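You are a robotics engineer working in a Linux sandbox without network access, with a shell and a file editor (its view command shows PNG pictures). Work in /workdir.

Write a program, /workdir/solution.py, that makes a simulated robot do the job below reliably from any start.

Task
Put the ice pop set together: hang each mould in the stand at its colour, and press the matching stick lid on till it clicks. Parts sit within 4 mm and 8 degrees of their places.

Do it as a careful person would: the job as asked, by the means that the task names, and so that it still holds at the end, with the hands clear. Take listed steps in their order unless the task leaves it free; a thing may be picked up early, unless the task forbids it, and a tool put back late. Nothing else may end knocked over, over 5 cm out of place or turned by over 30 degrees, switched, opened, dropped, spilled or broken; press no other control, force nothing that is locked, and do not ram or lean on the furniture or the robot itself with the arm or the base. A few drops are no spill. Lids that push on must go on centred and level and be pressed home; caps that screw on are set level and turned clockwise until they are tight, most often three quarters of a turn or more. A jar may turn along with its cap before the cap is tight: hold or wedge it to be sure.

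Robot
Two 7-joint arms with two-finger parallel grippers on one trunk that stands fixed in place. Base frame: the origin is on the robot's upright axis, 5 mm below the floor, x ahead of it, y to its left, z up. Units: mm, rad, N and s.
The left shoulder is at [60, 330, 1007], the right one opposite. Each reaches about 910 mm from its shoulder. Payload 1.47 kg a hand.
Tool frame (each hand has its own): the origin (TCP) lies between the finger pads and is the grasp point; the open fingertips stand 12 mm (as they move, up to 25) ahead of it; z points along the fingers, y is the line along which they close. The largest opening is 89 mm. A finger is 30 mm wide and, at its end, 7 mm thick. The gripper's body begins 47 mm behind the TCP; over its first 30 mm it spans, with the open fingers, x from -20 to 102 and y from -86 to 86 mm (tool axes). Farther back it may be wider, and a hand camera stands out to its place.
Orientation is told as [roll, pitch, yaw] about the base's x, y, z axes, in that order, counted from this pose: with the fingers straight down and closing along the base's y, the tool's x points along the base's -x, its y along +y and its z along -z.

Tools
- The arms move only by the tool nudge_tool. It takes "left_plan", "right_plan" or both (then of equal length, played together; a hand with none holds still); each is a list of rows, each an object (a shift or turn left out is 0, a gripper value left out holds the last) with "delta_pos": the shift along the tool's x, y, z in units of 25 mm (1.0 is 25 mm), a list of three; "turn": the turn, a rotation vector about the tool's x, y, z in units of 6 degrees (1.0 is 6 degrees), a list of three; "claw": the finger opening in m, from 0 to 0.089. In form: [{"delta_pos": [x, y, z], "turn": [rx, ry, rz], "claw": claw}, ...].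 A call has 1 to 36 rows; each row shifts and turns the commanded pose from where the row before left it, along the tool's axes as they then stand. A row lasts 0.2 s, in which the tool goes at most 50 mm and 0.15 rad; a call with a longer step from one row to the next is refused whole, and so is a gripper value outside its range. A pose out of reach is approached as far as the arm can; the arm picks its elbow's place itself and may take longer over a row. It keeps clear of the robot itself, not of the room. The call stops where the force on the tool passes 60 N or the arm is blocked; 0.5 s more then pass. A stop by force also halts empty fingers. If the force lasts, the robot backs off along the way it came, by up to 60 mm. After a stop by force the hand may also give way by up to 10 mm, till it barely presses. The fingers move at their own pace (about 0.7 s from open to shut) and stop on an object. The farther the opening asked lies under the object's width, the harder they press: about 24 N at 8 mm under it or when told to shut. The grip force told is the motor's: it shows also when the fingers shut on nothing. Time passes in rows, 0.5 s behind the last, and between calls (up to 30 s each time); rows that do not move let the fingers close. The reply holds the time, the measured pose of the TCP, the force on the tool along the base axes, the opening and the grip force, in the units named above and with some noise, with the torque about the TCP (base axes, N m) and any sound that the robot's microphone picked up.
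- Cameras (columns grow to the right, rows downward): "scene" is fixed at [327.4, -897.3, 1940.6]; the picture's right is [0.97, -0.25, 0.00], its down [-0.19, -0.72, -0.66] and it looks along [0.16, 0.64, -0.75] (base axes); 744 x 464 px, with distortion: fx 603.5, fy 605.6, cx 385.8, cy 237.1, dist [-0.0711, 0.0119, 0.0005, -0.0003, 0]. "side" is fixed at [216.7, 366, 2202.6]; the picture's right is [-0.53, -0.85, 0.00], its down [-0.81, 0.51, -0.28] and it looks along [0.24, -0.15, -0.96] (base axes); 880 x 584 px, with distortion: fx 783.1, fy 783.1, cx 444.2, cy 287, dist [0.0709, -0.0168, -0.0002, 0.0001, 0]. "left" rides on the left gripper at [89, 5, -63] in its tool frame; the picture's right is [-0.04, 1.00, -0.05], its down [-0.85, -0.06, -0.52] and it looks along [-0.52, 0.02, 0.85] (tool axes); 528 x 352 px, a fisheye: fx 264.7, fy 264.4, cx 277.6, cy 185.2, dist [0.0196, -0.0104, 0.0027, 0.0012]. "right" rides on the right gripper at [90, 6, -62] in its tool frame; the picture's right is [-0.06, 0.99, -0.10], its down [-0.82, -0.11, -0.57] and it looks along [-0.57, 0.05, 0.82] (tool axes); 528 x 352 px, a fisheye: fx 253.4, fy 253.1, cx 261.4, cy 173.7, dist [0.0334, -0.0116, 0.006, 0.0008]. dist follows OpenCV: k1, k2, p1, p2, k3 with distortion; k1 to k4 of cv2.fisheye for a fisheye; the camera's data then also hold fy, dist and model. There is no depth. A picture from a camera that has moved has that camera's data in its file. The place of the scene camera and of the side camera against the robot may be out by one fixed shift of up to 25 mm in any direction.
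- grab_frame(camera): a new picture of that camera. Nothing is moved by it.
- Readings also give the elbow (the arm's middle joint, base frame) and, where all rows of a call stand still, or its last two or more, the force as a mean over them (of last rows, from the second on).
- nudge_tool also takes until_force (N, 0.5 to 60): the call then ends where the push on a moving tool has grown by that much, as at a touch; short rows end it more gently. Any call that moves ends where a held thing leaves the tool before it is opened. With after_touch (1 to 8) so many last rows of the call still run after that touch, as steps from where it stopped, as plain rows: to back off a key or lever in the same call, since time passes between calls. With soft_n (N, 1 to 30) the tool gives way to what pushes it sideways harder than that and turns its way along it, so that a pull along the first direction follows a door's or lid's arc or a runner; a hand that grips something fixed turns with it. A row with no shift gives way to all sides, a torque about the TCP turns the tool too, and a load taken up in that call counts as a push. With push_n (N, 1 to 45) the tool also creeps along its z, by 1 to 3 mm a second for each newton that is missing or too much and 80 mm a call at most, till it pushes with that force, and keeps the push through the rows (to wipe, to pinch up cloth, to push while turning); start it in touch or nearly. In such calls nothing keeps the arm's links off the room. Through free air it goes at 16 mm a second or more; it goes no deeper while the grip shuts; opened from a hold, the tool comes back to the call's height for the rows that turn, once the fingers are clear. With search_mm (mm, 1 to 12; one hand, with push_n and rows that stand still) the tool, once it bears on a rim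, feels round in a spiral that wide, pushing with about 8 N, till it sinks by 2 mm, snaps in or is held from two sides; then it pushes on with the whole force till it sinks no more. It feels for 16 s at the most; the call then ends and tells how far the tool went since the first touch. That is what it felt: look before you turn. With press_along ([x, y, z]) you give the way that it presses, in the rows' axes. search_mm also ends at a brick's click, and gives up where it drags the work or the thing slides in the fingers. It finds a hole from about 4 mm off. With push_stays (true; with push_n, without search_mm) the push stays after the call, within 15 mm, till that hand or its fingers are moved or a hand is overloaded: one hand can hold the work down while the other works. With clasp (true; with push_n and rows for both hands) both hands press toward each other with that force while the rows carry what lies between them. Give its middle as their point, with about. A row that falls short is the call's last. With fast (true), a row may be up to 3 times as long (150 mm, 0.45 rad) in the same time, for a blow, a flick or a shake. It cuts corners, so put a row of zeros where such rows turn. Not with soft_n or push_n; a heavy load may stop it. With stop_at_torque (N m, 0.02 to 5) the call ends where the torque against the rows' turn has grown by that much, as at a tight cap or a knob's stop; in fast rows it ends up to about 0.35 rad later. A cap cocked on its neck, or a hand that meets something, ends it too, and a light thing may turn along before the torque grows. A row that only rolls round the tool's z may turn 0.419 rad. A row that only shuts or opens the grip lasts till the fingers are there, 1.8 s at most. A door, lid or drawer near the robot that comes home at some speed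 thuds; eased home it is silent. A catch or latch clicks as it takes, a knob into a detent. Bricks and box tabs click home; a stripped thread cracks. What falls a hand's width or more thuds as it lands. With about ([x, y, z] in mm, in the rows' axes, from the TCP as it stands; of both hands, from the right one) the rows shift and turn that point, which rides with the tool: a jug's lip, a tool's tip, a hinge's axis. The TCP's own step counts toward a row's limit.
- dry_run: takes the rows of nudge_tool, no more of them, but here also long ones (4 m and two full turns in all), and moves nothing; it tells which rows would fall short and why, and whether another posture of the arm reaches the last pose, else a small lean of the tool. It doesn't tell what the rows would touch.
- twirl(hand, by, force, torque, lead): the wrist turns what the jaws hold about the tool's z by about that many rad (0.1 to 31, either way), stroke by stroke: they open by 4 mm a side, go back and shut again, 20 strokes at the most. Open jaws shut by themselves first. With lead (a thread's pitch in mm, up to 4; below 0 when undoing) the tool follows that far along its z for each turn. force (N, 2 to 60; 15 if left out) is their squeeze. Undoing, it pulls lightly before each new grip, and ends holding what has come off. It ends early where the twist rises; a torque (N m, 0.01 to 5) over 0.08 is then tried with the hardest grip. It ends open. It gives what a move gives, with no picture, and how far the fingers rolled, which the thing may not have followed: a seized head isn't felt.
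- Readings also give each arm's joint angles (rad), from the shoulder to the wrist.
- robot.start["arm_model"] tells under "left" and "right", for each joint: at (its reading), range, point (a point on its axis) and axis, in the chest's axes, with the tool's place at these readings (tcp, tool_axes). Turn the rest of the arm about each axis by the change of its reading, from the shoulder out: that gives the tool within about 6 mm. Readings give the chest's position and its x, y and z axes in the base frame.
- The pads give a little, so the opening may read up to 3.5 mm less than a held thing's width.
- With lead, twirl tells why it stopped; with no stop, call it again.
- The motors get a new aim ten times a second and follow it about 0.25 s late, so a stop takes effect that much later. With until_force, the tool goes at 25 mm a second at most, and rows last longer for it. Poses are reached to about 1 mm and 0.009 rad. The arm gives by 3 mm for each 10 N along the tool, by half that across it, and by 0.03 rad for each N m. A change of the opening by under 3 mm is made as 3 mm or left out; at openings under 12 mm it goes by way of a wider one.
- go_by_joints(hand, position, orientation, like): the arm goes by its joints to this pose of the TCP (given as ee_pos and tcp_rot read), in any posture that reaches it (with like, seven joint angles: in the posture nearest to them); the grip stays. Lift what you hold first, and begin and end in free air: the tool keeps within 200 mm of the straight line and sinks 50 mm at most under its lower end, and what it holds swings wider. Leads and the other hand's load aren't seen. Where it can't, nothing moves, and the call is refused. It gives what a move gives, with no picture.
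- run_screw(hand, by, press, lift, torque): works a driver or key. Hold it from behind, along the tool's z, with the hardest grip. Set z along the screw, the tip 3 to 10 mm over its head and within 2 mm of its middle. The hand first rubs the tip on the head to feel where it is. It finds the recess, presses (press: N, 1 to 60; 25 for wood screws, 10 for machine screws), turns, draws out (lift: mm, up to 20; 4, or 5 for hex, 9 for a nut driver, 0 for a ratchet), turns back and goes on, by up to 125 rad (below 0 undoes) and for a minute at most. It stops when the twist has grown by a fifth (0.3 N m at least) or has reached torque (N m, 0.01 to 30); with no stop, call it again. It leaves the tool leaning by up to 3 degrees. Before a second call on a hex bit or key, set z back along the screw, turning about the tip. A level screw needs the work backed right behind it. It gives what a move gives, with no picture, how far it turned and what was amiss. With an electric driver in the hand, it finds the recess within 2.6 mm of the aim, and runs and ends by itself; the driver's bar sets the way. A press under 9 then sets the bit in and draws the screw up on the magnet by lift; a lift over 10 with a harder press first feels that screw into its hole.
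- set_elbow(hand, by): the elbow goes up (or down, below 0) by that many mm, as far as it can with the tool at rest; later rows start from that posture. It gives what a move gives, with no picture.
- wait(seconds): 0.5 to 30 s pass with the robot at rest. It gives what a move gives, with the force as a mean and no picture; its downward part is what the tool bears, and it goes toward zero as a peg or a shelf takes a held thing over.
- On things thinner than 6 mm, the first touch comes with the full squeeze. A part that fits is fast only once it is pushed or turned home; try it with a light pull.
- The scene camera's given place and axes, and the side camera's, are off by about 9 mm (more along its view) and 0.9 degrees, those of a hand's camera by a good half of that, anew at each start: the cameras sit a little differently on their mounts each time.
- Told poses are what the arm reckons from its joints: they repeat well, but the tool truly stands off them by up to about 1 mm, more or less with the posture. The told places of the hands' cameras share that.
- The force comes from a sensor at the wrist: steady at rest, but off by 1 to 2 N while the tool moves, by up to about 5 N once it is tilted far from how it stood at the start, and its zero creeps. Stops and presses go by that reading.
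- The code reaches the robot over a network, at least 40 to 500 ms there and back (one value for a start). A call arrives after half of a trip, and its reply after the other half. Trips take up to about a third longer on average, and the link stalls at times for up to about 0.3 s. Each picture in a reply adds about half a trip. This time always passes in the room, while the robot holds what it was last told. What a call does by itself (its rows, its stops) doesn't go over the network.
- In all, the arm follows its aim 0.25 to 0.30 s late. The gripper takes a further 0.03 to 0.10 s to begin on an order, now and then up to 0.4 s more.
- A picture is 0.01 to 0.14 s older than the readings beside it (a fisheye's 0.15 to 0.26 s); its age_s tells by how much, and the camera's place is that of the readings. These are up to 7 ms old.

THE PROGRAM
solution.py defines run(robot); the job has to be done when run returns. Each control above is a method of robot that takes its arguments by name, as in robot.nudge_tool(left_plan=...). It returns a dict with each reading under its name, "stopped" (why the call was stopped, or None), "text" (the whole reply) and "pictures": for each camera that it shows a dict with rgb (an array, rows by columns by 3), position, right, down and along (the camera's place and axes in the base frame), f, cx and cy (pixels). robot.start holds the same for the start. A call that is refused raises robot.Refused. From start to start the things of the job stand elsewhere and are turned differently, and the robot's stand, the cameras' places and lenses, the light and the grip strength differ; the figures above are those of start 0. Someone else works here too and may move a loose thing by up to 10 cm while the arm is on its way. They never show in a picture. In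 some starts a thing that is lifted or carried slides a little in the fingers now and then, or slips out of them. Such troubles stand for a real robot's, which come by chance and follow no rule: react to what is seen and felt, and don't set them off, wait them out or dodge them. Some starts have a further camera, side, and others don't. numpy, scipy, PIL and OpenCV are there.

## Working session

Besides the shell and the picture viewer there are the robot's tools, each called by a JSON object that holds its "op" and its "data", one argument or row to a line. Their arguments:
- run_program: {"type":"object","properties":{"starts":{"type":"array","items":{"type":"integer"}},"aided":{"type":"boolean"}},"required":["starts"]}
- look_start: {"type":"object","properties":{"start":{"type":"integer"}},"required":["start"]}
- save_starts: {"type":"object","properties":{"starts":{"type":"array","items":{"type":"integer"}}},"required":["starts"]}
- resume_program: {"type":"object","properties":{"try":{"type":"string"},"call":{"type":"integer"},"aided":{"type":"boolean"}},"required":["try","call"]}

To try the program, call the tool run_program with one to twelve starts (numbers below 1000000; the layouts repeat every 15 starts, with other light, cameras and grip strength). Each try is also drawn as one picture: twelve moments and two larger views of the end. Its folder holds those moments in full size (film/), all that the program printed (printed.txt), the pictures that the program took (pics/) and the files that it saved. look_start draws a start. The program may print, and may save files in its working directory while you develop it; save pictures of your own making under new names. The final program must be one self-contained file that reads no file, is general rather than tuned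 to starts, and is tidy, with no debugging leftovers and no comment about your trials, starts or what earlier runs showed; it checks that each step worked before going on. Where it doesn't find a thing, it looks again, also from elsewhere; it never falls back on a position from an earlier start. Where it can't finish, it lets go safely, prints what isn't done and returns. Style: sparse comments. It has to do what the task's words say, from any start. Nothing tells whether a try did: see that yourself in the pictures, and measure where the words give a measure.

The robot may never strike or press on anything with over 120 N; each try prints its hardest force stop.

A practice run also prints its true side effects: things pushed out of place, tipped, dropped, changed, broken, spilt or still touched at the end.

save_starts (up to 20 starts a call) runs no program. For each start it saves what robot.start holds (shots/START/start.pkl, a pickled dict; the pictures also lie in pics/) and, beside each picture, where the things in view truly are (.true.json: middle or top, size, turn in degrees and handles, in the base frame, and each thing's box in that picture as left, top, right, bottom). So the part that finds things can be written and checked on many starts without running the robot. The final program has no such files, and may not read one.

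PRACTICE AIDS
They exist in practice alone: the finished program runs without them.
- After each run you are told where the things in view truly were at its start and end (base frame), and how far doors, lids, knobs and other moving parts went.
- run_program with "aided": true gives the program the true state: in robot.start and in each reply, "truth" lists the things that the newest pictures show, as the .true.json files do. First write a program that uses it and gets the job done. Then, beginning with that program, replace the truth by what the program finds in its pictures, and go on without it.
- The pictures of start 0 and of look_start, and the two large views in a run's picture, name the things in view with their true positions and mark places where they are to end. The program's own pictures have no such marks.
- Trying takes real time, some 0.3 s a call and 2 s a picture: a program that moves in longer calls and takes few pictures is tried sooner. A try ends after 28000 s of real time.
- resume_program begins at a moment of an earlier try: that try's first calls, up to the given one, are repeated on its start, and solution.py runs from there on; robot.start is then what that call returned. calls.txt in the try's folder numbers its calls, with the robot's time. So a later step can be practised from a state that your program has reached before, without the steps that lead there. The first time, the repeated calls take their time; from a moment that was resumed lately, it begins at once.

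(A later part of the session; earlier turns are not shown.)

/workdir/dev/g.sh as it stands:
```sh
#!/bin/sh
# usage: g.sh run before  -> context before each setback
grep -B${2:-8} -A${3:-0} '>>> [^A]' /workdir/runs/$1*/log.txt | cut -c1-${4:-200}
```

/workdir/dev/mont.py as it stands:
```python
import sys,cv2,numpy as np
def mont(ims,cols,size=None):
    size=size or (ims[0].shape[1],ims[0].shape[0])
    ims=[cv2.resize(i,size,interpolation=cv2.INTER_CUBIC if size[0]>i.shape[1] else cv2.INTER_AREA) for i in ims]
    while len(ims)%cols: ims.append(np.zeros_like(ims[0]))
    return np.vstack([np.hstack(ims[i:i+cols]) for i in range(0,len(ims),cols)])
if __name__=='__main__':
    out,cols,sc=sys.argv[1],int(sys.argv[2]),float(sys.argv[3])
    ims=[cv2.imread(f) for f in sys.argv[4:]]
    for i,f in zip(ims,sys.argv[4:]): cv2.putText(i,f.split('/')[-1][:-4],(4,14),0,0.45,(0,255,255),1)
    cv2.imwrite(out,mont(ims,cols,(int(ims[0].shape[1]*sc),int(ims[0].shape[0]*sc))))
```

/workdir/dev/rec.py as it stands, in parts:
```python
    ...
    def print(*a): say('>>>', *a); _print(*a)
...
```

```bash
cd /workdir && for r in 018_start314 018_start321; do echo "== $r"; sh dev/g.sh $r 22 4 190; done
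```

```text
== 018_start314
[213 p59 t360] inspect 1 True  [(0.69, 104)] [ 0.1  0.1 -0.2  0.1  0.   0. ] err[-1.1  0.3  0.  -2.2 -0.5]
[219 p61 t368] inspect 2 True  [(0.67, 183), (0.49, 104)] [-0.2  0.2  0.8  0.4 -0.   0.5] err[-0.7  1.1 -0.6 -9.3 -0.4]
[222 p61 t374] closed 8.0 [-0.1 -0.6  1.6]
[227 p62 t382] inspect 1 True  [(0.62, 144)] [ 0.2  0.4 -0.  -0.   0.  -0. ] err[-0.6  0.9 -0.6 -8.4 -0.7]
[233 p64 t390] inspect 2 True  [(0.54, 143), (0.73, 283)] [-0.2 -0.1  0.4 -0.1  0.  -0. ] err[-1.   1.3  0.2 -1.3 -0.9]
[233 p64 t390] confirm stand True 0.95 [-0.2 -0.1  0.  -0.   0.   0. ] err[-0.1 -0.2  1.  -0.3  0. ]
[237 p66 t395] inspect 2 True  [(0.52, 144), (0.39, 323)] [ 0.1 -0.   0.1 -0.2 -0.   0. ] err[-1.3  0.8 -0.1 -1.3 -0.7]
[237 p66 t395] confirm stand True 0.93 [-0.1  0.2 -0.  -0.  -0.  -0. ] err[-0.2 -0.3  1.  -0.3  0. ]
[248 p66 t410] heard snap
[249 p66 t412] press True 0.8:1/0 0.6:6/1 0.4:12/2 0.2:17/3 -0.2:23/4 -0.6:2/0*
[259 p68 t428] locate purple lid [630.4  54.4 755.2] tilt 78 m0.92 err[-0.6  0.4  0.2 -0.4 -0.5]
[259 p68 t428] ROUTE purple lid 7.1 [('right', 'T-70', 'air'), ('left', 'F40', 'goal')]
[264 p69 t443] confirm purple lid True 0.84 [ 0.  -0.1 -0.  -0.2  0.1 -0. ] err[-0.5  0.4  0.1 -0.3 -0.4]
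[267 p69 t448] closed 52.4 [0.1 0.4 2.6]
[269 p70 t451] inspect 1 True SLID [(0.82, 112)] [ 7.6  0.   3.7  0.  -0.7  0. ] err[-4.8  2.4 -6.2  2.7 -1.1]
[275 p72 t461] inspect 2 True  [(0.0, 184), (0.76, 112)] [-0.1  0.1  0.2 -0.  -0.  -0. ] err[ 3.   7.9  0.2 -6.5 -0.5]
[278 p72 t467] closed 7.6 [-3.1 -3.5  2.9]
[283 p73 t475] inspect 1 True  [(0.09, 145)] [ 0.  0.  0. -0. -0. -0.] err[ 3.1  8.2  0.1 -5.7 -0.7]
[289 p75 t484] inspect 2 False  [(0.08, 145), (0.12, 285)] [ 0.1 -0.  -0.3 -0.1  0.  -0. ] err[-2.3  7.4  3.9  0.7  0.2]
[297 p77 t496] inspect 2 False  [(0.08, 146), (0.13, 283)] [ 0.1 -0.1 -0.2 -0.1  0.   0. ] err[-1.8  7.1  3.6  0.6  0.3]
[305 p79 t508] inspect 2 False  [(0.08, 145), (0.16, 283)] [ 0.1 -0.2 -0.3  0.   0.   0. ] err[-1.8  7.4  3.   0.7 -0.6]
[313 p81 t520] inspect 2 False  [(0.08, 146), (0.15, 282)] [ 0.1 -0.1 -0.3 -0.1  0.   0. ] err[-2.3  8.1  2.6  0.7  0.3]
[315 p81 t526] >>> Setback: the purple lid did not go into its place.
[315 p81 t526] ROUTE purple lid 12.1 [('left', 'F40', 'air'), ('right', 'T110', 'air'), ('left', 'F20', 'goal')]
[321 p83 t538] inspect 2 True SLID [(0.12, 151), (0.64, 144)] [ 0.2 -0.2 -4.7  0.3 -0.4  0.1] err[ -4.3   4.4  -3.9 -55.6   0.3]
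[324 p83 t544] closed 54.7 [ 2.3 -1.3  0.7]
[329 p84 t552] inspect 1 True  [(0.66, 109)] [-0.  -0.1 -0.  -0.2 -0.  -0.1] err[ -4.4   4.   -3.8 -56.1   0.5]
== 018_start321
[90 p26 t156] inspect 1 True  [(0.8, 154)] [-0.2 -0.1  0.1 -0.   0.1  0.1] err[-0.2  0.9  0.3 -0.1 -0.8]
[96 p28 t164] inspect 2 True  [(0.64, 154), (0.76, 284)] [-0.1 -0.2  0.2 -0.   0.   0.1] err[-0.3 -1.  -0.3  0.1 -0.7]
[96 p28 t164] confirm stand True 0.95 [-0.2  0.2 -0.3  0.  -0.  -0. ] err[ 0.6 -1.3 -0.2  0.3  0. ]
[99 p28 t172] hang True [ 0.2  0.1  0.4 -0.  -0.2 -0.1] [ 0.3 -0.3  1. ]
[103 p30 t175] seated purple mould True 0.89 [ 0.2  0.1 -0.7  0.1 -0.2  0.3]
[111 p32 t187] locate green mould [836.3 254.9 770.9] tilt 0 m0.87 err[ 0.3  0.9 -0.1  0.2  0. ]
[111 p32 t187] ROUTE green mould 1.7 [('left', 'E30', 'goal')]
[114 p33 t191] confirm green mould True 0.98 [-0.3  0.2 -0.2  0.  -0.   0.4] err[ 0.4  0.6 -0.2  0.6  0. ]
[117 p33 t196] closed 48.3 [ 0.5 -0.4 -0.2]
[119 p34 t199] inspect 1 True  [(0.73, 161)] [ 1.6  0.2 -0.2  0.2 -1.3 -0.8] err[-0.2  0.7  0.2 -0.3  1.3]
[125 p36 t207] inspect 2 True SLID [(0.53, 164), (0.79, 288)] [ 4.4  1.  -2.   0.  -1.7  0.2] err[-0.9  4.  -2.8 -0.4  0.8]
[125 p36 t207] confirm stand True 0.97 [ 0.3 -0.5 -0.1  0.  -0.   0.1] err[ 0.1 -0.9 -0.3 -0.6  0. ]
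[127 p36 t211] hang False [-0.  -0.1 61.4  0.2 -0.   0. ] [ 0.  -0.5  0. ]
[136 p38 t222] inspect 2 True  [(0.56, 164), (0.83, 285)] [-0.3 -0.   0.4  0.  -0.2  0.2] err[-1.   3.2 -2.6 -0.3 -2.8]
[136 p38 t222] confirm stand True 0.99 [-0.3 -0.4 -0.   0.  -0.   0. ] err[ 0.6 -0.3 -0.4  0.5  0. ]
[138 p38 t226] hang False [-0.4 -0.1 61.8 -0.  -0.   0.3] [ 0.1 -0.4  0.2]
[147 p40 t237] inspect 2 True  [(0.67, 163), (0.77, 285)] [ 0.3 -0.8  0.6  0.1 -0.7  0.1] err[-0.6  3.5 -2.1 -0.1 -2.3]
[147 p40 t237] confirm stand True 0.97 [-0.1 -1.   0.1  0.  -0.  -0.1] err[ 0.5 -0.4 -0.3  0.4  0. ]
[149 p40 t241] hang False [ 0.1  0.1 61.9  0.1 -0.1  0.1] [ 0.  -0.4  0.2]
[158 p42 t252] inspect 2 True  [(0.68, 163), (0.8, 285)] [-0.   0.3 -0.2 -0.1 -0.  -0. ] err[-0.8  3.4 -1.9  0.5 -3.9]
[158 p42 t252] confirm stand True 0.98 [-0.4  0.2 -0.1 -0.  -0.   0. ] err[ 0.3 -0.8 -0.4  0.4  0. ]
[160 p42 t256] hang False [-0.7 -0.2 62.   0.   0.  -0. ] [-0.1 -0.8  0.2]
[163 p42 t262] >>> Setback: the green mould did not go into its place.
[163 p42 t262] ROUTE green mould 6.1 [('left', 'E34', 'table')]
[166 p43 t266] inspect 1 True SLID [(0.8, 162)] [-5.2 -0.1  0.3  0.   3.   0. ] err[-0.5  0.5 -2.3  0.1 -1.2]
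[176 p45 t282] locate green mould [640.5 260.3 770.7] tilt 0 m0.92 err[ 0.5  1.3 -0.3 -0.6  0. ]
[176 p45 t282] ROUTE green mould 0.6 [('left', 'F10', 'goal')]
[179 p46 t287] confirm green mould True 0.81 [-0.7  0.1 -0.1  0.   0.   0.2] err[ 0.4  0.6 -0.4 -0.4  0. ]
[182 p46 t292] closed 25.2 [-0.2 -0.4  0.3]
[184 p47 t294] inspect 1 True  [(0.74, 154)] [ 0.1 -0.2  0.1 -0.   0.1  0.2] err[-0.5  0.3  0.  -0.2  0.2]
[190 p49 t302] inspect 2 True  [(0.64, 154), (0.79, 218)] [ 0.2  0.1  0.4 -0.1  0.1  0.2] err[-0.3 -0.5  0.2  0.5  0.1]
[190 p49 t302] confirm stand True 0.95 [-0.5 -0.2  0.1 -0.   0.   0. ] err[ 0.5 -0.3 -0.3  0.4  0. ]
[193 p49 t310] hang True [ 0.4 -0.2  0.7 -0.1 -0.1  0.1] [-0.4 -0.6  0.8]
[197 p51 t313] seated green mould True 0.89 [-0.1  0.2 -0.1 -0.1  0.1  0.1]
[205 p53 t325] locate orange mould [721.9 177.1 770.9] tilt 0 m0.90 err[ 0.9  1.1 -0.1 -0.3  0. ]
[205 p53 t325] ROUTE orange mould 0.5 [('left', 'F10', 'goal')]
[208 p54 t330] confirm orange mould True 0.98 [-0.8  0.2 -0.1  0.   0.  -0.1] err[ 0.8  0.2 -0.3 -0.4  0. ]
[211 p54 t335] closed 25.2 [-0.1 -0.8  0. ]
[213 p55 t337] inspect 1 True  [(0.8, 153)] [ 0.   0.   1.3 -0.1  0.4  0.7] err[ 0.6 -0.2  0.6  0.2  0.4]
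[214 p55 t337] cannot follow left [ 2.7 -1.6 -1.2  1.3 -1.9  1.8  0.9]
[218 p55 t341] cannot follow left [ 2.9 -1.  -1.1  0.7 -1.7  2.1  0.7]
[222 p55 t344] cannot follow left [ 3.1 -1.  -1.1  1.1 -1.4  2.1  1.1]
[222 p55 t344] >>> Setback: the left hand cannot get to where it is needed.
[222 p55 t344] ROUTE orange mould 6.0 [('left', 'F10', 'table')]
[225 p56 t349] inspect 1 True  [(0.8, 153)] [-0.1  0.1 -0.   0.   0.1  0.1] err[ 1.  -0.6  0.5  0.2  0.1]
[235 p58 t363] locate orange mould [700.2 260.7 770.8] tilt 0 m0.85 err[ 0.2  0.7 -0.2 -0.2  0. ]
[235 p58 t363] ROUTE orange mould 1.3 [('left', 'E10', 'goal')]
[238 p59 t366] confirm orange mould True 0.96 [ 0.2 -0.5 -0.1 -0.  -0.   0.3] err[-0.4  0.5 -0.3  0.1  0. ]
[241 p59 t371] closed 48.3 [-0.5 -1.  -0.2]
[243 p60 t374] inspect 1 True  [(0.83, 152)] [-0.1 -0.2 -0.  -0.1  0.   0.1] err[ 0.3  0.8 -0.8  0.2 -0.9]
[244 p60 t374] cannot follow left [ 2.5 -1.6 -1.3  1.3 -1.5  1.7 -1. ]
[246 p60 t376] >>> Setback: the orange mould slipped out of the left hand.
[248 p60 t379] heard thud
[252 p62 t384] FIND orange mould [552.8 395.7 767.7] tilt 3 m0.44 err[-117.2  182.7   23.7   12.   -80.6]
[252 p62 t384] locate pink mould [552.7 195.7 770.8] tilt 0 m0.90 err[-0.3 -1.3 -0.2  0.   0. ]
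[252 p62 t384] ROUTE pink mould 0.5 [('left', 'F10', 'goal')]
```

```bash
cd /workdir && sed -n 214,228p runs/018_start321/calls.txt | cut -c1-300; grep -c . runs/018_start321/calls.txt; grep -h "go_by_joints" runs/01[678]*/calls.txt | awk '{$1="";$2="";$3=""; print}' | sort | uniq -c | sort -rn | head; cat dev/lib.py; cat dev/v.py
```

```text
214 337.4 s nudge_tool
215 337.5 s grab_frame
216 337.9 s dry_run
217 338.0 s dry_run
218 340.8 s nudge_tool
219 341.1 s dry_run
220 341.3 s dry_run
221 343.7 s nudge_tool
222 343.9 s dry_run
223 345.8 s dry_run
224 349.3 s nudge_tool
225 349.4 s grab_frame
226 351.2 s nudge_tool
227 353.9 s nudge_tool
228 355.1 s nudge_tool
531
    100    go_by_joints
import sys,glob,pickle,time,os
sys.path.insert(0,'/workdir/dev')
from mont import mont
for _f in sorted(glob.glob('/workdir/src/*.py')): exec(compile(open(_f).read(),_f,'exec'))
np.set_printoptions(precision=2,suppress=True,linewidth=190)
def toolpose(r, h): return frame(Rotation.from_euler('xyz', r[h + '_tcp_rot']).as_matrix() @ TOOL_DOWN, r[h + '_ee_pos'])
def mkview(e,S): return View(e['reply']['pictures'][e['cam']],e['cam'],toolpose(e['last'],e['cam']),e['last'][e['cam']+'_gripper_width'],S.offsets)
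def draw(S,v,things,sc=1.0):
    im=np.clip(v.rgb[...,::-1],0,255).astype(np.uint8); im[~v.open,0]=120
    im=cv2.resize(im,None,fx=sc,fy=sc)
    for t in things:
        if t is None or t.pose is None: continue
        for p,_,_ in (S.stand_outlines if t.kind=='stand' else S.silhouette)(t,v):
            for q in v.project(p): cv2.circle(im,tuple(np.rint((q+.5)*sc-.5).astype(int)),0,(0,255,255))
    return im
def tname(t): return {'stand':'mould stand','rest':'wooden lid rest','mould':t.colour+' ice pop mould','lid':t.colour+' stick lid'}[t.kind]
def terr(S,t,T):
    if t.pose is None or tname(t) not in T: return None
    g=T[tname(t)]; R=t.pose[:3,:3]; tilt=np.degrees(np.arccos(np.clip(R[2,2],-1,1)))
    yaw=np.degrees(np.arctan2(R[1,0],R[0,0])) if tilt<30 else np.degrees(np.arctan2(-R[0,1],R[1,1]))
    return np.r_[S.middle(t)-g['centre'],(yaw-g['yaw']+90)%180-90,tilt-g['tilt']]
def loadfit(s):
    D=pickle.load(open(f'runs/005_start{s}/log.pkl','rb')); S=Sight()
    off,S.scale,S.table,ps=pickle.load(open(f'runs/005_start{s}/fit.pkl','rb')); S.offsets.update(off)
    for t,(p,o,l) in zip(S.things,ps): t.pose,t.order,t.base=p,o,l
    return D,S
def crop(S,v,t,c,mm=85,px=260,mask=True):
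    u=v.project(np.array(c,float)); r=mm*v.focal[0]/norm(c-v.eye); k=px/2/r
    M=np.array([[k,0,px/2-k*u[0]],[0,k,px/2-k*u[1]]])
    im=np.clip(v.rgb[...,::-1]*1.4,0,255).astype(np.uint8); im[~v.open,0]=120
    im=cv2.warpAffine(im,M,(px,px))
    if mask:
        m=cv2.warpAffine(v.masks[t.colour].astype(np.uint8)*255,M,(px,px))>127; im[m&~ndimage.binary_erosion(m)]=(255,255,0)
    if t.pose is not None:
        for p,_,_ in (S.stand_outlines if t.kind=='stand' else S.silhouette)(t,v):
            h=S.hidden(p,t,v.eye)
            for q,hh in zip(v.project(p),h): cv2.circle(im,tuple(np.rint(M@np.r_[q,1]).astype(int)),1,(0,0,255) if hh else (0,255,255),-1)
    return im
def loadlog(run):
    run=glob.glob(f'/workdir/runs/{run}*')[-1] if not os.path.isdir(str(run)) else run
    return pickle.load(open(run+'/log.pkl','rb'))
def logview(L,i,S=None,state=None):
    "picture number i (1-based as in printed.txt); things as known at picture `state`"
    e=L['pics'][i-1]; st=L['pics'][min((state or i),len(L['pics']))-1]
    if S is None:
        S=Sight(); S.offsets.update(st['cal'][0]); S.scale,S.table=st['cal'][1:]
        for t,(p,o,b) in zip(S.things,st['things']): t.pose,t.order,t.base=p,o,b
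        S.placed.update(t for t in S.things if str(t) in st.get('placed',[]))
    p=dict(e['pic']); p['rgb']=cv2.imdecode(p['rgb'],1)
    v=View(p,e['hand'],e['tool'],e['opening'],S.offsets)
    if 'other' in e: v.block(e['other'])
    return S,v
def gname(g): return ('R' if abs(g.pose[2,1])>.5 else 'F' if abs(g.pose[0,1])>.5 else 'E' if g.final else 'T' if g.width>40 else 'S')+str(int(round(g.lean*np.sign(g.pose[2,0]+1e-6))))
def logplanner(L):
    n=12 if L['pics'][6]['hand']=='right' else 16; S0,_=logview(L,n+7); P=Planner(S0,{h:Arm(L['start'],h) for h in HANDS}); P.prepare([logview(L,i,S0)[1] for i in range(1,n+1)]); return P
def short(S,name): return next(t for t in S.things if (t.kind[:2] if t.kind in('stand','rest') else t.colour[:2]+t.kind[0])==name)
# usage: v.py run cols scale pic...
exec(open('/workdir/dev/lib.py').read())
L=loadlog(sys.argv[1]); ims=[]
for i in map(int,sys.argv[4:]):
    S,v=logview(L,i); im=draw(S,v,[t for t in S.others() if S.showing(t,[v])],float(sys.argv[3])); cv2.putText(im,str(i),(4,16),0,.55,(255,255,255),2); ims.append(im)
cv2.imwrite('view/a.png',mont(ims,int(sys.argv[2])))
```

```bash
cd /workdir && cat src/20_kin.py src/60_plan.py
```

```text
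# ---------------------------------------------------------------- kinematics

class Arm:
    """Forward and inverse kinematics of one arm, from the robot's own arm model."""

    def __init__(self, start, hand):
        model = start["arm_model"][hand]
        chest = np.array(start["chest position"], float)
        self.points, self.axes = np.array(model["point"]) + chest, unit(model["axis"])
        self.tool = frame(np.array(model["tool_axes"]).T, model["tcp"] + chest)
        links = self.links(-np.array([model["at"]]))[:, 0]
        self.points = np.array([apply(link, p[None])[0] for link, p in zip(links, self.points)])
        self.axes = np.round([link[:3, :3] @ a for link, a in zip(links, self.axes)])
        self.tool = links[-1] @ self.tool
        self.tool[:3, :3] = np.round(self.tool[:3, :3])
        self.shoulder = self.points[0]

    def links(self, joints):
        pose, out = frame(), []
        for point, axis, angle in zip(self.points, self.axes, joints.T):
            turn = rot(angle[:, None] * axis)
            pose = pose @ frame(turn, point - turn @ point)
            out.append(pose)
        return np.array(out)

    def forward(self, joints):
        """Tool poses, and spheres (centres, radii) that cover the arm behind the hand."""
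        links = self.links(joints)
        elbow, wrist = (apply(links[i], self.points[i][None]) for i in (3, 5))
        bend = apply(links[3], np.array([[self.points[5][0], *self.points[3][1:]]]) + 70 * UP)
        centres = [self.shoulder + (elbow - self.shoulder) * t for t in (0.4, 0.7, 1)]
        centres += [bend + (wrist - bend) * t for t in np.linspace(0, 1, 6)]
        radii = np.array([75, 75, 80, 60, 55, 60, 75, 80, 80.0])
        return links[-1] @ self.tool, np.concatenate(centres, 1), radii

    def solve(self, poses):
        """Joint angles with the elbow up, and a cost of each posture (inf: out of reach)."""
        upper, fore = self.points[3] - self.shoulder, self.points[5] - self.points[3]
        offset, _, length = abs(self.tool[:3, 3] - self.points[5])
        a, b = norm(upper), norm(fore)
        x, y, z, tcp = (poses[:, None, :3, i] for i in range(4))
        flange = tcp - length * z - self.shoulder
        ahead = unit(flange - z * dot(flange, z)[..., None])
        spin = np.tile(np.radians([0, 4, -4, 10, -10, 18, -18, 28, -28, 42, -42, 60, -60, 85, -85]), 2)
        branch = np.repeat([1, -1], len(spin) // 2)
        u = ahead * np.cos(spin)[:, None] + np.cross(z, ahead) * np.sin(spin)[:, None]
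        reach = norm(flange - offset * u)
        line = (flange - offset * u) / reach[..., None]
        d = np.clip(reach, 150, a + b - 1)
        at_shoulder = np.arccos((a * a + d * d - b * b) / (2 * a * d)) + np.arctan2(upper[0], upper[2])
        at_wrist = np.arccos((b * b + d * d - a * a) / (2 * b * d)) - np.arctan2(fore[0], fore[2])
        along, across = dot(line, z), dot(line, u)
        ratio = np.cos(at_wrist) / np.hypot(along, across)
        q6 = np.arctan2(across, along) + branch * np.arccos(np.clip(ratio, -1, 1))
        forearm = np.cos(q6)[..., None] * z + np.sin(q6)[..., None] * u
        hinge, pitch = unit(np.cross(line, forearm)), np.cross(u, z)
        q5 = np.arctan2(dot(np.cross(hinge, pitch), forearm), dot(hinge, pitch))
        q7 = np.arctan2(-dot(u, y), dot(u, x))
        swivel = np.arccos(np.clip(dot(hinge, unit(np.cross(UP, line))), -1, 1))
        cost = (0.6 * swivel ** 2 + 0.1 * q5 ** 2 + 0.02 * q7 ** 2 + ramp(abs(q7), 2.1, 2.7)
                + 1.5 * ramp(reach, a + b - 55, a + b - 5) ** 2 + 0.5 * ramp(q6, 0.3, -0.5))
        excess = np.max([ratio - 1, (reach - a - b + 5) / 100, (270 - reach) / 100, swivel - 1.0, abs(q5) - 1.9,
                         abs(q7) - 2.7, -0.7 - q6, q6 - 2.6], 0)
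        best = np.arange(len(poses)), (cost + (excess > 0) * (100 + 20 * excess)).argmin(1)
        line, hinge, lift = line[best], hinge[best], at_shoulder[best][:, None]
        humerus = line * np.cos(lift) - np.cross(hinge, line) * np.sin(lift)
        level = unit(np.cross(UP, humerus))
        sign = np.where(dot(level, hinge) < 0, -1, 1)
        level *= sign[:, None]
        q1, q2 = np.arctan2(-level[:, 0], level[:, 1]), sign * np.arccos(np.clip(humerus[:, 2], -1, 1))
        q3 = np.arctan2(dot(np.cross(level, hinge), humerus), dot(level, hinge))
        joints = np.stack([q1, q2, q3, (at_shoulder + at_wrist)[best], q5[best], q6[best], q7[best]], 1)
        return joints * self.axes.sum(1), np.where(excess[best] > 0, np.inf, cost[best])


# ---------------------------------------------------------------- planning

PLAY, STANDOFF = 17, 50


class Grip:
    """A way to hold a part: the tool's pose in the part's frame. A final grip can put it in its place."""

    def __init__(self, pose, width, cost=0.0, final=False):
        self.pose, self.width, self.cost, self.final = pose, width, cost, final
        self.opening = width + PLAY
        self.lean = np.degrees(np.arccos(np.clip(-pose[2, 2], -1, 1)))
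        self.spheres = hand_spheres(self.opening)
        radii = self.spheres[:, 3]
        small, large = self.spheres[(radii < 2) | (abs(radii - 8.5) < 1)], self.spheres[(radii > 10) & (radii < 40)]
        self.spheres[radii < 7, 2] += tip_ahead(width) - tip_ahead(self.opening)
        self.swept = np.concatenate([self.spheres, *(some - [0, 0, back, 0] for some, count in ((small, 5), (large, 2))
                                                     for back in np.linspace(STANDOFF, 0, count, endpoint=False))])


def list_grips(kind, scale):
    def make(axis, lean, width, cost, depth, floor=None, height=None):
        sin, cos, sideways = np.sin(np.radians(lean)), np.cos(np.radians(lean)), np.cross(UP, axis)
        z = sideways * sin - UP * cos
        beyond = min(depth - 15 * abs(cos), (11 if kind == "mould" or floor is None else 7) * ramp(abs(lean), 0, 40))
        tip = height * scale - beyond * cos / abs(sin) if floor is None else floor + 15 * abs(sin)
        origin = sideways * np.sign(lean) * beyond + UP * tip - z * tip_ahead(width * scale)
        return Grip(frame(np.stack([np.cross(axis, z), axis, z], 1), origin), width * scale, cost, floor is not None)

    def by_rim(axis, side):
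        width = (PLUG + TRAY) * scale
        origin = EY * (11.5 * scale + 17.5) + side * (tip_ahead(width) - 6)
        return Grip(frame(np.stack([np.cross(side, axis), axis, -side], 1), origin), width, 3)

    def both(*values):
        return [sign * value for value in values for sign in (1, -1)]

    if kind == "mould":
        floor = COLLAR_TOP * scale + 1.5
        return ([make(EX, lean, 27.2, 0, 99, floor) for lean in range(-40, 81, 10)]
                + [make(EY, lean, 51.6, 0.5, 99, floor) for lean in range(-40, 81, 10)]
                + [make(EY, lean, 51.6, 2.5, 11, floor) for lean in (70, 80)]
                + [make(EY, lean, 50, 0.5, 10, height=36) for lean in both(65, 75, 90, 105)]
                + [make(EY, lean, 48.5, 1, 10, height=22) for lean in both(125, 140)])
    floor = TRAY * scale + 3
    return ([make(EX, lean, 8.2, 0, 99, floor) for lean in range(-90, 91, 10)]
            + [make(EY, lean, 22.6, 0.3, 99, floor) for lean in range(-80, 81, 10)]
            + [make(EY, lean, 22.6, cost, depth, floor) for lean in both(30, 40, 50, 60, 70)
               for cost, depth in ((1, 11), (3, 6))]
            + [make(EY, lean, 60.3, 0.5, 13, height=1) for lean in both(55, 70, 90, 110, 125)]
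            + [make(EY, lean, 13, cost, depth, height=-30) for lean in both(80, 100, 125, 150)
               for cost, depth in ((1, 14), (2.5, 7))]
            + [by_rim(axis, side) for axis in both(UP) for side in both(EX)])


@cache
def clash(a, b):
    """The cost of two hands holding a part at once, with the second grip either way round."""
    if a.final == b.final:
        return np.inf, np.inf
    first = np.c_[apply(a.pose, a.spheres[:, :3]), a.spheres[:, 3]]
    clear = apart(apply(np.array(either_way(frame())) @ b.pose, b.spheres[:, :3]), b.spheres[:, 3], first)
    return np.where(clear > 5, 2 * ramp(clear, 14, 5), np.inf)


class Planner:
    """Chooses hands, grips, places to change grip at, viewpoints and paths."""

    def __init__(self, sight, arms):
        self.sight, self.arms, self.clutter = sight, arms, None

    def prepare(self, views):
        sight = self.sight
        self.clutter = Clutter(sight, views)
        self.grips = {kind: list_grips(kind, sight.scale) for kind in ("mould", "lid")}
        feet = np.concatenate([sight.place(thing, thing.shape.marks)[:, :2] for thing in sight.others()])
        self.area = cv2.convexHull(feet.astype(np.float32))

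    def clearance(self, points, skip, within=110):
        clear = np.full(points.shape[:-1], 130.0)
        for thing in self.sight.others(skip):
            corners = self.sight.place(thing, thing.shape.skin)
            near = ((points > corners.min(0) - within) & (points < corners.max(0) + within)).all(-1)
            clear[near] = np.minimum(clear[near], self.sight.distance(thing, points[near]))
        return clear

    def margins(self, centres, radii, skip, within):
        """How far each set of spheres stays from the things of the job, the table and the clutter."""
        margins = np.full((3, len(centres)), 999.0)
        if self.clutter:
            radii = radii + 6 * (radii > 10)
            slim = np.minimum(radii, 25 + radii / 2)
            margins[0] = (self.clearance(centres, skip, within + slim[..., None]) - slim).min(-1)
            margins[1] = (centres[..., 2] - slim).min(-1) - self.sight.table
            margins[2] = (self.clutter.distance(centres) - radii).min(-1)
        return margins

    def with_arm(self, hand, tools, joints, spheres):
        """Centres and radii of the spheres of a hand at tool poses, and of the arm behind it."""
        _, limbs, girth = self.arms[hand].forward(joints)
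        girth = np.broadcast_to(girth, spheres.shape[:-2] + girth.shape)
        return np.concatenate([apply(tools, spheres[..., :3]), limbs], 1), np.concatenate([spheres[..., 3], girth], -1)

    def crowding(self, centres, radii, skip, spare=0):
        """A cost for each set of spheres that grows as they come near anything."""
        things, table, clutter = self.margins(centres, radii, skip, spare + 20) - spare
        return (3 * ramp(things, 7, 1) ** 2 + 3 * np.maximum(1 - things, 0)
                + ramp(table, 6, 2) + 8 * np.maximum(1.5 - table, 0)
                + 2 * ramp(clutter, 25, 0) ** 2 + 0.3 * np.maximum(-clutter, 0))

    def rate(self, hand, part, poses, grips, in_air=False):
        """The cost of each grip on the part at each pose, either way round: [pose, way, grip]."""
        tools = np.stack(either_way(poses), 1)[:, :, None] @ np.array([grip.pose for grip in grips])
        shape, tools = tools.shape[:3], tools.reshape(-1, 4, 4)
        spheres, arm = np.array([grip.swept for grip in grips]), self.arms[hand]
        likely = (tools[:, 2, 2] < 0.1) & (SIDE[hand] * tools[:, 1, 2] < -0.45) if in_air else tools[:, 2, 2] < -0.1
        likely = np.flatnonzero(likely & (norm(tools[:, :3, 3] - 260 * tools[:, :3, 2] - arm.shoulder) < 740))
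        costs = np.full(len(tools), np.inf)
        for batch in np.array_split(likely, 1 + len(likely) // 1000) if len(likely) else []:
            joints, cost = arm.solve(tools[batch])
            for nearby in (80 * UP, -STANDOFF * tools[batch, :3, 2]):
                cost = np.maximum(cost, arm.solve(shifted(tools[batch], nearby))[1] - 0.3)
            batch, joints, cost = (values[np.isfinite(cost)] for values in (batch, joints, cost))
            if len(batch):
                body = self.with_arm(hand, tools[batch], joints, spheres[batch % len(grips)])
                costs[batch] = cost + self.crowding(*body, part, 8 * in_air)
        return costs.reshape(shape)

    def access(self, part, poses):
        """The cost of the best grip on a part at each pose."""
        return np.min([self.rate(hand, part, poses, self.grips[part.kind]) for hand in HANDS], (0, 2, 3))

    def inside(self, points):
        """How far points lie within the patch of table on which the set stood."""
        return np.array([cv2.pointPolygonTest(self.area, (x, y), True) for x, y, _ in points])

    def drag(self, part):
        """A hand, its pose with the fingertips on a lying part, and a shift that draws the part into the open."""
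        sight = self.sight
        skin, heart = sight.place(part, part.shape.skin), sight.place(part, part.shape.heart[None])[0]
        bearing, length = grid(np.radians(np.arange(0, 360, 22.5)), [40, 70, 105, 150]).T
        shifts = length[:, None] * np.c_[np.cos(bearing), np.sin(bearing), 0 * bearing]
        trail = skin + np.linspace(0 * shifts, shifts, 9)[1:, :, None]
        rubs = ramp(np.minimum(self.clearance(trail, part), self.clutter.distance(trail) - 5).min(2), 8, -8) ** 2
        access = np.max([self.access(part, shifted(part.pose, share * shifts)) for share in (0.85, 1)], 0)
        shift = shifts[np.argmin(length * (0.01 + rubs.mean(0)) + 12 * np.log1p(np.minimum(access, 300) / 4)
                                 + 0.15 * np.maximum(-40 - self.inside(heart + shifts), 0))]
        spot = skin[(skin[:, 2] - 0.5 * norm((skin - heart)[:, :2])).argmax()]
        options = np.radians(grid(range(0, 360, 20), range(-60, 61, 20)))
        axes = np.array([leaning(*option) for option in options])
        tools = frame(axes, spot + 15 * np.sign(options[:, 1:]) * axes[..., 0] - tip_ahead(0) * axes[..., 2])
        costs = np.tile(abs(options[:, 1]), (2, 1))
        for cost, hand in zip(costs, HANDS):
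            for poses in (tools, shifted(backed(tools, 30), 20 * UP), shifted(tools, shift / 2), shifted(tools, shift)):
                joints, strain = self.arms[hand].solve(poses)
                cost += (strain + self.crowding(*self.with_arm(hand, poses, joints, hand_spheres(0)), part, 3)) / 2
        if costs.min() > 15:
            return None
        h, best = least(costs)
        return HANDS[h], tools[best], shift

    def lay_bys(self, part):
        """Poses on free parts of the table in which the part stays put."""
        sight = self.sight
        points = grid(range(400, 900, 20), range(-600, 601, 20), [sight.table + 25])
        room = np.min([self.clearance(points + z * UP, part, 130) for z in (-20, 35)] + [self.clutter.distance(points)], 0)
        far = np.max([norm(points - arm.shoulder) for arm in self.arms.values()], 0)
        merit = room - 5 * np.maximum(80 - room, 0) - 0.3 * np.maximum(far - 700, 0)
        merit += 10 * np.minimum(self.inside(points) - 15, 0)
        spots = []
        while len(spots) < 5 and (not spots or merit.max() > -40):
            spots.append(points[merit.argmax()])
            merit[norm(points - spots[-1]) < 120] = -np.inf
        tilt, turn = (78, 360) if part.kind == "lid" else (0, 180)
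        turns = rot(np.radians(np.arange(0, turn, 22.5))[:, None] * UP) @ rot(np.radians(tilt) * EY)
        lowest = sight.scale * (part.shape.skin @ turns[0][2]).min()
        return frame(turns, np.array(spots)[:, None] - (25 + lowest) * UP).reshape(-1, 4, 4)

    def meetings(self):
        """Poses in the air between the arms, to pass a part from hand to hand."""
        spots = grid([520, 620], [-70, 0, 70], self.sight.table + np.array([170, 240]))
        return frame(Rotation.random(720, random_state=0).as_matrix(), np.tile(spots, (60, 1)))

    def route(self, part, goals, setbacks=0, holder=None, held=None):
        """The cheapest way to one of the goals: its cost, and its legs up to where the part is next let go.

        A leg is (hand, grip, turn of the part's frame that the grip counts from, pose to reach, kind of place).
        A part that a holder has in a grip already gets another grip first."""
        grips = self.grips[part.kind] + ([held] if holder else [])
        placing = len(goals) == 1

        def rate(poses, in_air=False):
            return np.array([self.rate(hand, part, poses, grips, in_air) for hand in HANDS])

        hold = np.array([grip.cost for grip in grips]) + setbacks * self.sight.random.random((2, len(grips)))
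        lean = np.array([grip.lean if grip.final else np.inf for grip in grips]) / 45
        twists = np.radians([0, 14, -14, 28, -28])
        turns = frame(rot(twists[:, None] * UP))
        start, end = rate(part.pose @ turns) + 22 * abs(twists)[:, None, None], rate(goals)
        if placing:
            end += 0.7 * lean ** 2 + 0.5 * lean ** 6 if part.kind == "lid" else 0.3 * lean ** 2
        if holder:
            start[:], end[..., -1] = np.inf, np.inf
            start[HANDS.index(holder), 0, 0, -1] = 0
        to_go = [hold + end.min((1, 2))]
        if (start + to_go[0][:, None, None]).min() > 6:
            lay_bys, meetings = self.lay_bys(part), self.meetings()
            clashes = np.array([[clash(a, b) for b in grips] for a in grips]).swapaxes(1, 2)
            on_table, in_air = rate(lay_bys), rate(meetings, True)
            passing = np.array([[(in_air[h, :, 0, g, None, None] + in_air[1 - h]).min(0) for g in range(len(grips))]
                                for h in (0, 1)]) + clashes + 5
            for _ in range(3):
                onward = (on_table + to_go[-1][:, None, None]).min((0, 2, 3))
                by_table = (on_table + onward[:, None, None]).min((1, 2)) + 5
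                by_air = (passing + to_go[-1][::-1, None, None]).min((2, 3))
                to_go.append(hold + np.minimum(by_table, by_air))
        totals = np.array([start + cost[:, None, None] for cost in to_go])
        changes, h, twist, way, g = least(totals)
        legs, turn = [], either_way(turns[twist])[way]
        while changes:
            by_air = passing[h, g] + to_go[changes - 1][1 - h]
            by_table = on_table[h, :, :, g] + (on_table + to_go[changes - 1][:, None, None]).min((0, 2, 3))[:, None] + 5
            if by_table.min() <= by_air.min():
                spot, turned = least(by_table)
                return totals.min(), legs + [(HANDS[h], grips[g], turn, either_way(lay_bys[spot])[turned], "table")]
            next_way, next_g = least(by_air)
            meeting = meetings[(in_air[h, :, 0, g] + in_air[1 - h, :, next_way, next_g]).argmin()]
            legs.append((HANDS[h], grips[g], turn, meeting, "air"))
            changes, h, turn, g = changes - 1, 1 - h, either_way(frame())[next_way], next_g
        spot, turned = least(end[h, :, :, g])
        return totals.min(), legs + [(HANDS[h], grips[g], turn, either_way(goals[spot])[turned], "goal" if placing else "table")]

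    def way_out(self, hand, part, tool):
        """Tool poses that lift a part clear of what it stands in or lies against."""
        sight = self.sight
        skin = sight.place(part, part.shape.skin)
        tops = [sight.place(other, other.shape.skin)[:, 2].max() for other in sight.others(part)
                if sight.distance(other, skin).min() < 25]
        rise = max(tops + [sight.table + 25]) + 15 - skin[:, 2].min()
        slides = [0 * UP]
        if part.pose[2, 2] < 0.9:
            slides += [rot(a * UP) @ [d, 0, 7] for d in (15, 40) for a in np.radians(np.arange(0, 360, 30))]
        spheres = hand_spheres(30)
        best = None
        for slide in slides:
            shifts = np.r_[np.linspace(0 * UP, slide, 4)[1:], np.linspace(slide, [*slide[:2], max(rise, 30)], 12)[1:]]
            poses = shifted(tool, shifts)
            cost = (ramp(self.clearance(skin + shifts[:, None], part).min(1), 5, -4).sum() + norm(slide) / 60
                    + 0.3 * self.crowding(apply(poses, spheres[:, :3]), spheres[:, 3], part).sum()
                    + 5 * np.isinf(self.arms[hand].solve(poses)[1]).sum())
            if best is None or cost < best[0]:
                best = cost, poses[[2, -1]]
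        return best[1]

    def viewpoint(self, hand, mount, spheres, other, thing, centre, distance, taken, aside):
        """A tool pose, clear of the other arm's spheres, from which the camera sees a place well and from a new side."""
        arm = self.arms[hand]
        outward = np.arctan2(*(centre - arm.shoulder)[1::-1])
        aim = rot(aside * EX) @ unit([-0.36, 0, 1])
        options = grid(np.radians([8, 25, 42, 55, 66]), outward + np.radians(np.arange(0, 360, 30)),
                       outward + np.array([-1.2, -0.6, 0, 0.6, 1.2]), distance * np.array([1, 1.3, 1.7, 2.3]))
        slant, bearing, side, away = options.T
        toward = np.c_[np.sin(slant) * np.cos(bearing), np.sin(slant) * np.sin(bearing), -np.cos(slant)]
        axes = rot(side[:, None] * UP) @ leaning(0, 0)
        axes, eyes = swing(axes @ aim, toward) @ axes, centre - toward * away[:, None]
        poses = frame(axes, eyes - axes @ mount[:3, 3])
        joints, costs = arm.solve(poses)
        costs = 1.5 * costs + 3 * away / distance + 0.3 * slant ** 2
        for eye in taken:
            costs += 4 * ramp(toward @ unit(centre - eye), np.cos(0.9), 1) + norm(eyes - eye) / 500 / len(taken)
        best = np.argsort(costs)[:400]
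        centres, radii = self.with_arm(hand, poses[best], joints[best], spheres)
        room = apart(centres, radii, np.r_[other, other[other[:, 3] > 15] - [0, 0, 90, 0]])
        costs[best] += self.crowding(centres, radii, None, 30) + 20 * ramp(room, 70, 0) ** 2
        best = best[np.argsort(costs[best])[:80]]
        points = self.sight.place(thing, thing.shape.marks) - self.sight.middle(thing) + centre
        for i in best:
            costs[i] += 6 * (self.sight.hidden(points, thing, eyes[i]) | screened(points, other, eyes[i])).mean()
            costs[i] += 3 * ramp(self.clutter.distance(np.linspace(centre, eyes[i], 20)).min(), 25, 0)
        return poses[best[costs[best].argmin()]]

    def raised(self, hand, pose, level):
        """A pose lifted toward a level as far as the arm reaches, and drawn inward only if need be."""
        arm = self.arms[hand]
        inward = unit((arm.shoulder - pose[:3, 3]) * [1, 1, 0])
        share, back = grid([1, 0.8, 0.6, 0.4, 0.2, 0], [0, 0.2, 0.5]).T
        poses = shifted(pose, max(level - pose[2, 3], 0) * share[:, None] * (UP + back[:, None] * inward))
        return poses[np.isfinite(arm.solve(poses)[1]).argmax()]

    def crossing(self, hand, ends, tuck):
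        """Poses between two others, at least as high as these, along which the joints turn evenly."""
        arm = self.arms[hand]
        first, last = arm.solve(ends)[0]
        t = np.linspace(0, 1, 3 + int(norm(last - first) / 0.04))[:, None]
        poses = arm.forward(first + (last - first) * t)[0]
        poses = shifted(poses, np.c_[1 - t, t] @ (ends - poses[[0, -1]])[:, :3, 3])
        poses = shifted(poses, tuck * np.sin(np.pi * t) * unit(arm.shoulder - poses[:, :3, 3]))
        poses[:, 2, 3] = np.maximum(poses[:, 2, 3], np.c_[1 - t, t] @ ends[:, 2, 3])
        poses[[0, -1]] = ends
        return poses

    def path(self, hand, tool, target, spheres, load, other):
        """Three legs of tool poses (up, across, down) to a target, clear of things and of the other arm's spheres."""
        arm = self.arms[hand]
        low, high = sorted((tool[2, 3], target[2, 3]))
        levels = np.unique(np.minimum([low, low + 50, low + 100, high + 20, high + 70, high + 140, 1160], 1200))
        best = None
        for tuck, level in itertools.product((0, 70, 160), levels):
            vias = np.array([self.raised(hand, end, level) for end in (tool, target)])
            legs = [straight(tool, vias[0]), self.crossing(hand, vias, tuck), straight(vias[1], target)]
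            poses = np.concatenate(legs)
            joints, strain = arm.solve(poses)
            centres, radii = self.with_arm(hand, poses, joints, spheres)
            things, table, clutter = self.margins(centres, radii, load, 45)
            risk = (ramp(things, 45, 10) ** 2 + 3 * np.maximum(10 - np.minimum(things, table), 0)
                    + 2 * ramp(clutter, 50, 0) ** 2 + 0.5 * np.maximum(-clutter, 0)
                    + 10 * ramp(apart(centres, radii, other), 40, -20) ** 2 + 0.5 * np.isinf(strain))
            lengths = norm(np.diff(centres[:, :len(spheres)], axis=0)).max(1)
            cost = lengths @ (risk[1:] + 0.05)
            if best is None or cost < best[0]:
                best = cost, legs, things
            if cost < 0.05 * lengths.sum() + 8:
                break
        if best[2].min() < min(best[2][0], best[2][-1], 3) - 3:
            raise Stuck(f"there is no clear way for the {hand} hand")
        return best[1]
```

```bash
cd /workdir && for r in runs/01[78]*; do [ -f $r/log.txt ] && { echo "== $(basename $r)"; grep -E "cannot follow|swing" $r/log.txt | tail -n +3 | cut -c1-90 | tr '\n' '|' | sed 's/ p[0-9]* t[0-9]*//g; s/cannot follow/CF/g; s/  */ /g'; echo; }; done | grep -v '^$'; python3 -c "
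import pickle;L=pickle.load(open('runs/018_start321/log.pkl','rb'));print(L['start']['arm_model']['left']['range'],L['start']['arm_model']['right']['range'])"
```

```text
== 017_start300
[22] CF left [ 0. 0.5 -0.5 1.2 0.3 1.2 0.8]|[25] swing left|[26] CF left [-0.3 0.5 -0. 0.8 0. 1.4 0.9]|[27] CF left [-0.3 0.5 -0. 0.8 0. 1.4 0.9]|[30] CF left [-0.3 0.5 -0. 0.8 0. 1.4 0.9]|[55] CF right [ 0.1 0.5 -0.6 1.2 0.3 1.1 0.8]|[58] swing right|[59] CF right [-0.2 0.5 -0.1 0.9 0. 1.3 0.9]|[60] CF right [-0.2 0.5 -0.1 0.9 0. 1.3 0.9]|[63] CF right [-0.2 0.5 -0.1 0.9 0. 1.3 0.9]|
== 017_start301
== 017_start302
[22] CF left [ 0.1 0.5 -0.6 1.1 0.3 1.2 0.8]|[25] swing left|[26] CF left [-0.3 0.6 -0.1 0.8 0. 1.4 0.9]|[27] CF left [-0.3 0.6 -0.1 0.8 0. 1.4 0.9]|[30] CF left [-0.3 0.6 -0.1 0.8 0. 1.5 0.9]|[55] CF right [-0.1 0.5 -0.4 1.1 0.3 1.3 0.8]|[58] swing right|[59] CF right [-0.4 0.6 0.1 0.7 -0. 1.5 0.9]|[60] CF right [-0.4 0.6 0.1 0.7 -0. 1.5 0.9]|[63] CF right [-0.4 0.6 0.1 0.7 -0. 1.5 0.9]|
== 017_start303
[22] CF left [ 0.1 0.5 -0.6 1.2 0.2 1.2 0.8]|[25] swing left|[26] CF left [-0.2 0.5 -0.2 0.9 0. 1.4 0.9]|[27] CF left [-0.2 0.5 -0.2 0.9 0. 1.4 0.9]|[30] CF left [-0.2 0.5 -0.2 0.9 0. 1.4 0.9]|[55] CF right [-0. 0.5 -0.4 1.1 0.3 1.3 0.8]|[58] swing right|[59] CF right [-0.3 0.6 0. 0.7 0. 1.5 0.9]|[60] CF right [-0.3 0.6 0. 0.7 0. 1.5 0.9]|[63] CF right [-0.3 0.6 0. 0.7 0. 1.5 0.9]|[371] CF left [ 1.8 -0.6 -1.8 1.8 -0.1 1. 0.6]|[374] swing left|
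== 017_start304
[22] CF left [ 0.1 0.5 -0.6 1.2 0.3 1.1 0.8]|[25] swing left|[26] CF left [-0.2 0.5 -0.1 0.9 0. 1.4 0.9]|[27] CF left [-0.2 0.5 -0.1 0.9 0. 1.4 0.9]|[30] CF left [-0.2 0.5 -0.1 0.9 0. 1.4 0.9]|[55] CF right [-0. 0.5 -0.4 1.1 0.3 1.3 0.8]|[58] swing right|[59] CF right [-0.4 0.6 0.1 0.7 0. 1.5 0.9]|[60] CF right [-0.4 0.6 0.1 0.7 0. 1.5 0.9]|[63] CF right [-0.4 0.6 0.1 0.7 0. 1.5 0.9]|[421] CF left [ 2.3 -0.2 -2.1 2.2 -0.4 0.4 0.3]|[424] swing left|
== 017_start305
[22] CF left [-0. 0.5 -0.5 1.1 0.2 1.3 0.8]|[25] swing left|[26] CF left [-0.3 0.6 -0. 0.7 0. 1.5 0.9]|[27] CF left [-0.3 0.6 -0. 0.7 0. 1.5 0.9]|[30] CF left [-0.3 0.6 -0. 0.7 0. 1.5 0.9]|[55] CF right [ 0. 0.5 -0.5 1.1 0.3 1.3 0.8]|[58] swing right|[59] CF right [-0.3 0.5 0. 0.8 0. 1.5 0.9]|[60] CF right [-0.3 0.5 0. 0.8 0. 1.5 0.9]|[63] CF right [-0.3 0.5 -0. 0.8 0. 1.5 0.9]|
== 017_start306
[22] CF left [ 0. 0.5 -0.5 1.1 0.3 1.3 0.8]|[25] swing left|[26] CF left [-0.3 0.6 -0. 0.8 0. 1.5 0.9]|[27] CF left [-0.3 0.6 -0. 0.8 0. 1.5 0.9]|[30] CF left [-0.3 0.6 -0. 0.8 0. 1.5 0.9]|[55] CF right [ 0.1 0.5 -0.6 1.2 0.3 1.2 0.8]|[58] swing right|[59] CF right [-0.2 0.5 -0.1 0.9 0. 1.4 0.9]|[60] CF right [-0.2 0.5 -0.1 0.9 0. 1.4 0.9]|[63] CF right [-0.2 0.5 -0.1 0.9 0. 1.4 0.9]|
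== 017_start307
[48] CF right [-0. 0.5 -0.4 1.1 0.3 1.2 0.8]|[51] swing right|[52] CF right [-0.3 0.5 0. 0.8 0. 1.4 0.9]|[53] CF right [-0.3 0.5 0. 0.8 0. 1.4 0.9]|[56] CF right [-0.3 0.5 0. 0.8 0. 1.4 0.9]|[397] CF left [ 2.4 -1.5 -1.5 1.2 -0.6 1.3 0.3]|[400] swing left|
== 017_start308
[22] CF left [ 0.1 0.5 -0.6 1.2 0.2 1.2 0.8]|[25] swing left|[26] CF left [-0.2 0.5 -0.1 0.8 -0. 1.4 0.9]|[27] CF left [-0.2 0.5 -0.1 0.8 -0. 1.4 0.9]|[30] CF left [-0.2 0.5 -0.1 0.8 0. 1.4 0.9]|[55] CF right [ 0.1 0.5 -0.6 1.1 0.2 1.2 0.8]|[58] swing right|[59] CF right [-0.2 0.6 -0.1 0.7 0. 1.5 0.9]|[60] CF right [-0.2 0.6 -0.1 0.7 0. 1.5 0.9]|[63] CF right [-0.2 0.6 -0.1 0.7 0. 1.5 0.9]|
== 017_start309
[22] CF left [ 0.1 0.5 -0.6 1.2 0.2 1.2 0.8]|[25] swing left|[26] CF left [-0.2 0.5 -0.1 0.9 0. 1.4 0.9]|[27] CF left [-0.2 0.5 -0.1 0.9 0. 1.4 0.9]|[30] CF left [-0.2 0.5 -0.1 0.9 0. 1.4 0.9]|[55] CF right [ 0.1 0.5 -0.6 1.2 0.2 1.2 0.8]|[58] swing right|[59] CF right [-0.2 0.5 -0.2 0.8 0. 1.4 0.9]|[60] CF right [-0.2 0.5 -0.2 0.8 0. 1.4 0.9]|[63] CF right [-0.2 0.5 -0.2 0.8 0. 1.5 0.9]|
== 017_start310
[22] CF left [ 0.2 0.5 -0.6 1.2 0.3 1.1 0.8]|[25] swing left|[26] CF left [-0.2 0.5 -0.1 0.9 0. 1.3 0.9]|[27] CF left [-0.2 0.5 -0.1 0.9 0. 1.3 0.9]|[30] CF left [-0.2 0.5 -0.1 0.9 0. 1.3 0.9]|[55] CF right [-0. 0.5 -0.5 1.1 0.3 1.3 0.8]|[58] swing right|[59] CF right [-0.3 0.6 -0. 0.7 0. 1.5 0.9]|[60] CF right [-0.3 0.6 -0. 0.7 0. 1.5 0.9]|[63] CF right [-0.3 0.6 -0. 0.7 0. 1.5 0.9]|
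== 017_start311
[22] CF left [ 0.1 0.5 -0.5 1.2 0.3 1.1 0.8]|[25] swing left|[26] CF left [-0.3 0.5 0. 0.9 0. 1.3 0.9]|[27] CF left [-0.3 0.5 0. 0.9 0. 1.3 0.9]|[30] CF left [-0.3 0.5 0. 0.9 0. 1.3 0.9]|[55] CF right [ 0.1 0.5 -0.6 1.2 0.2 1.2 0.8]|[58] swing right|[59] CF right [-0.2 0.5 -0.1 0.9 -0. 1.4 0.9]|[60] CF right [-0.2 0.5 -0.1 0.9 -0. 1.4 0.9]|[63] CF right [-0.2 0.5 -0.1 0.9 -0. 1.4 0.9]|
== 018_start300
[63] CF right [ 3.1 -1.2 -1.8 1.4 -1.3 1.2 -0.1]|[64] CF right [ 3.1 -1.2 -1.8 1.4 -1.3 1.2 -0.1]|[66] swing right|
== 018_start306
[60] CF right [ 2.6 -0.8 -2. 1.8 -1.3 0.8 0.1]|[63] swing right|[153] CF left [ 2.7 -1.1 -1.9 1.3 -1.2 1.3 0.9]|[162] CF left [ 2.2 -1.1 -1.8 1.8 -1.1 0.7 1.9]|[165] swing left|
== 018_start312
== 018_start313
[112] CF right [ 2.6 -1. -2.1 1.3 -0.3 0.7 1.3]|[115] swing right|
== 018_start314
[74] CF left [ 2.4 -0.7 -2.1 1.8 -0.9 0.8 1.2]|[77] swing left|
== 018_start315
== 018_start317
[297] CF left [ 2.1 -0.5 -1.9 2.1 0.4 0.5 0.9]|[300] swing left|[533] CF left [ 2. -0.8 -1.7 2.1 -0.3 0.5 1.4]|[536] swing left|[628] CF right [ 2.5 -0.6 -1.9 2. -0.8 0.9 0.5]|[631] swing right|
== 018_start321
[214] CF left [ 2.7 -1.6 -1.2 1.3 -1.9 1.8 0.9]|[218] CF left [ 2.9 -1. -1.1 0.7 -1.7 2.1 0.7]|[222] CF left [ 3.1 -1. -1.1 1.1 -1.4 2.1 1.1]|[244] CF left [ 2.5 -1.6 -1.3 1.3 -1.5 1.7 -1. ]|[288] CF left [ 2.1 -1.7 -1.3 2.1 -1.4 1.1 1.9]|[291] swing left|
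[[-3.05433, 3.05433], [-2.02458, 2.05949], [-3.05433, 3.05433], [-0.05236, 3.15905], [-3.05433, 3.05433], [-1.65806, 3.10669], [-3.05433, 3.05433]] [[-3.05433, 3.05433], [-2.02458, 2.05949], [-3.05433, 3.05433], [-0.05236, 3.15905], [-3.05433, 3.05433], [-1.65806, 3.10669], [-3.05433, 3.05433]]
```

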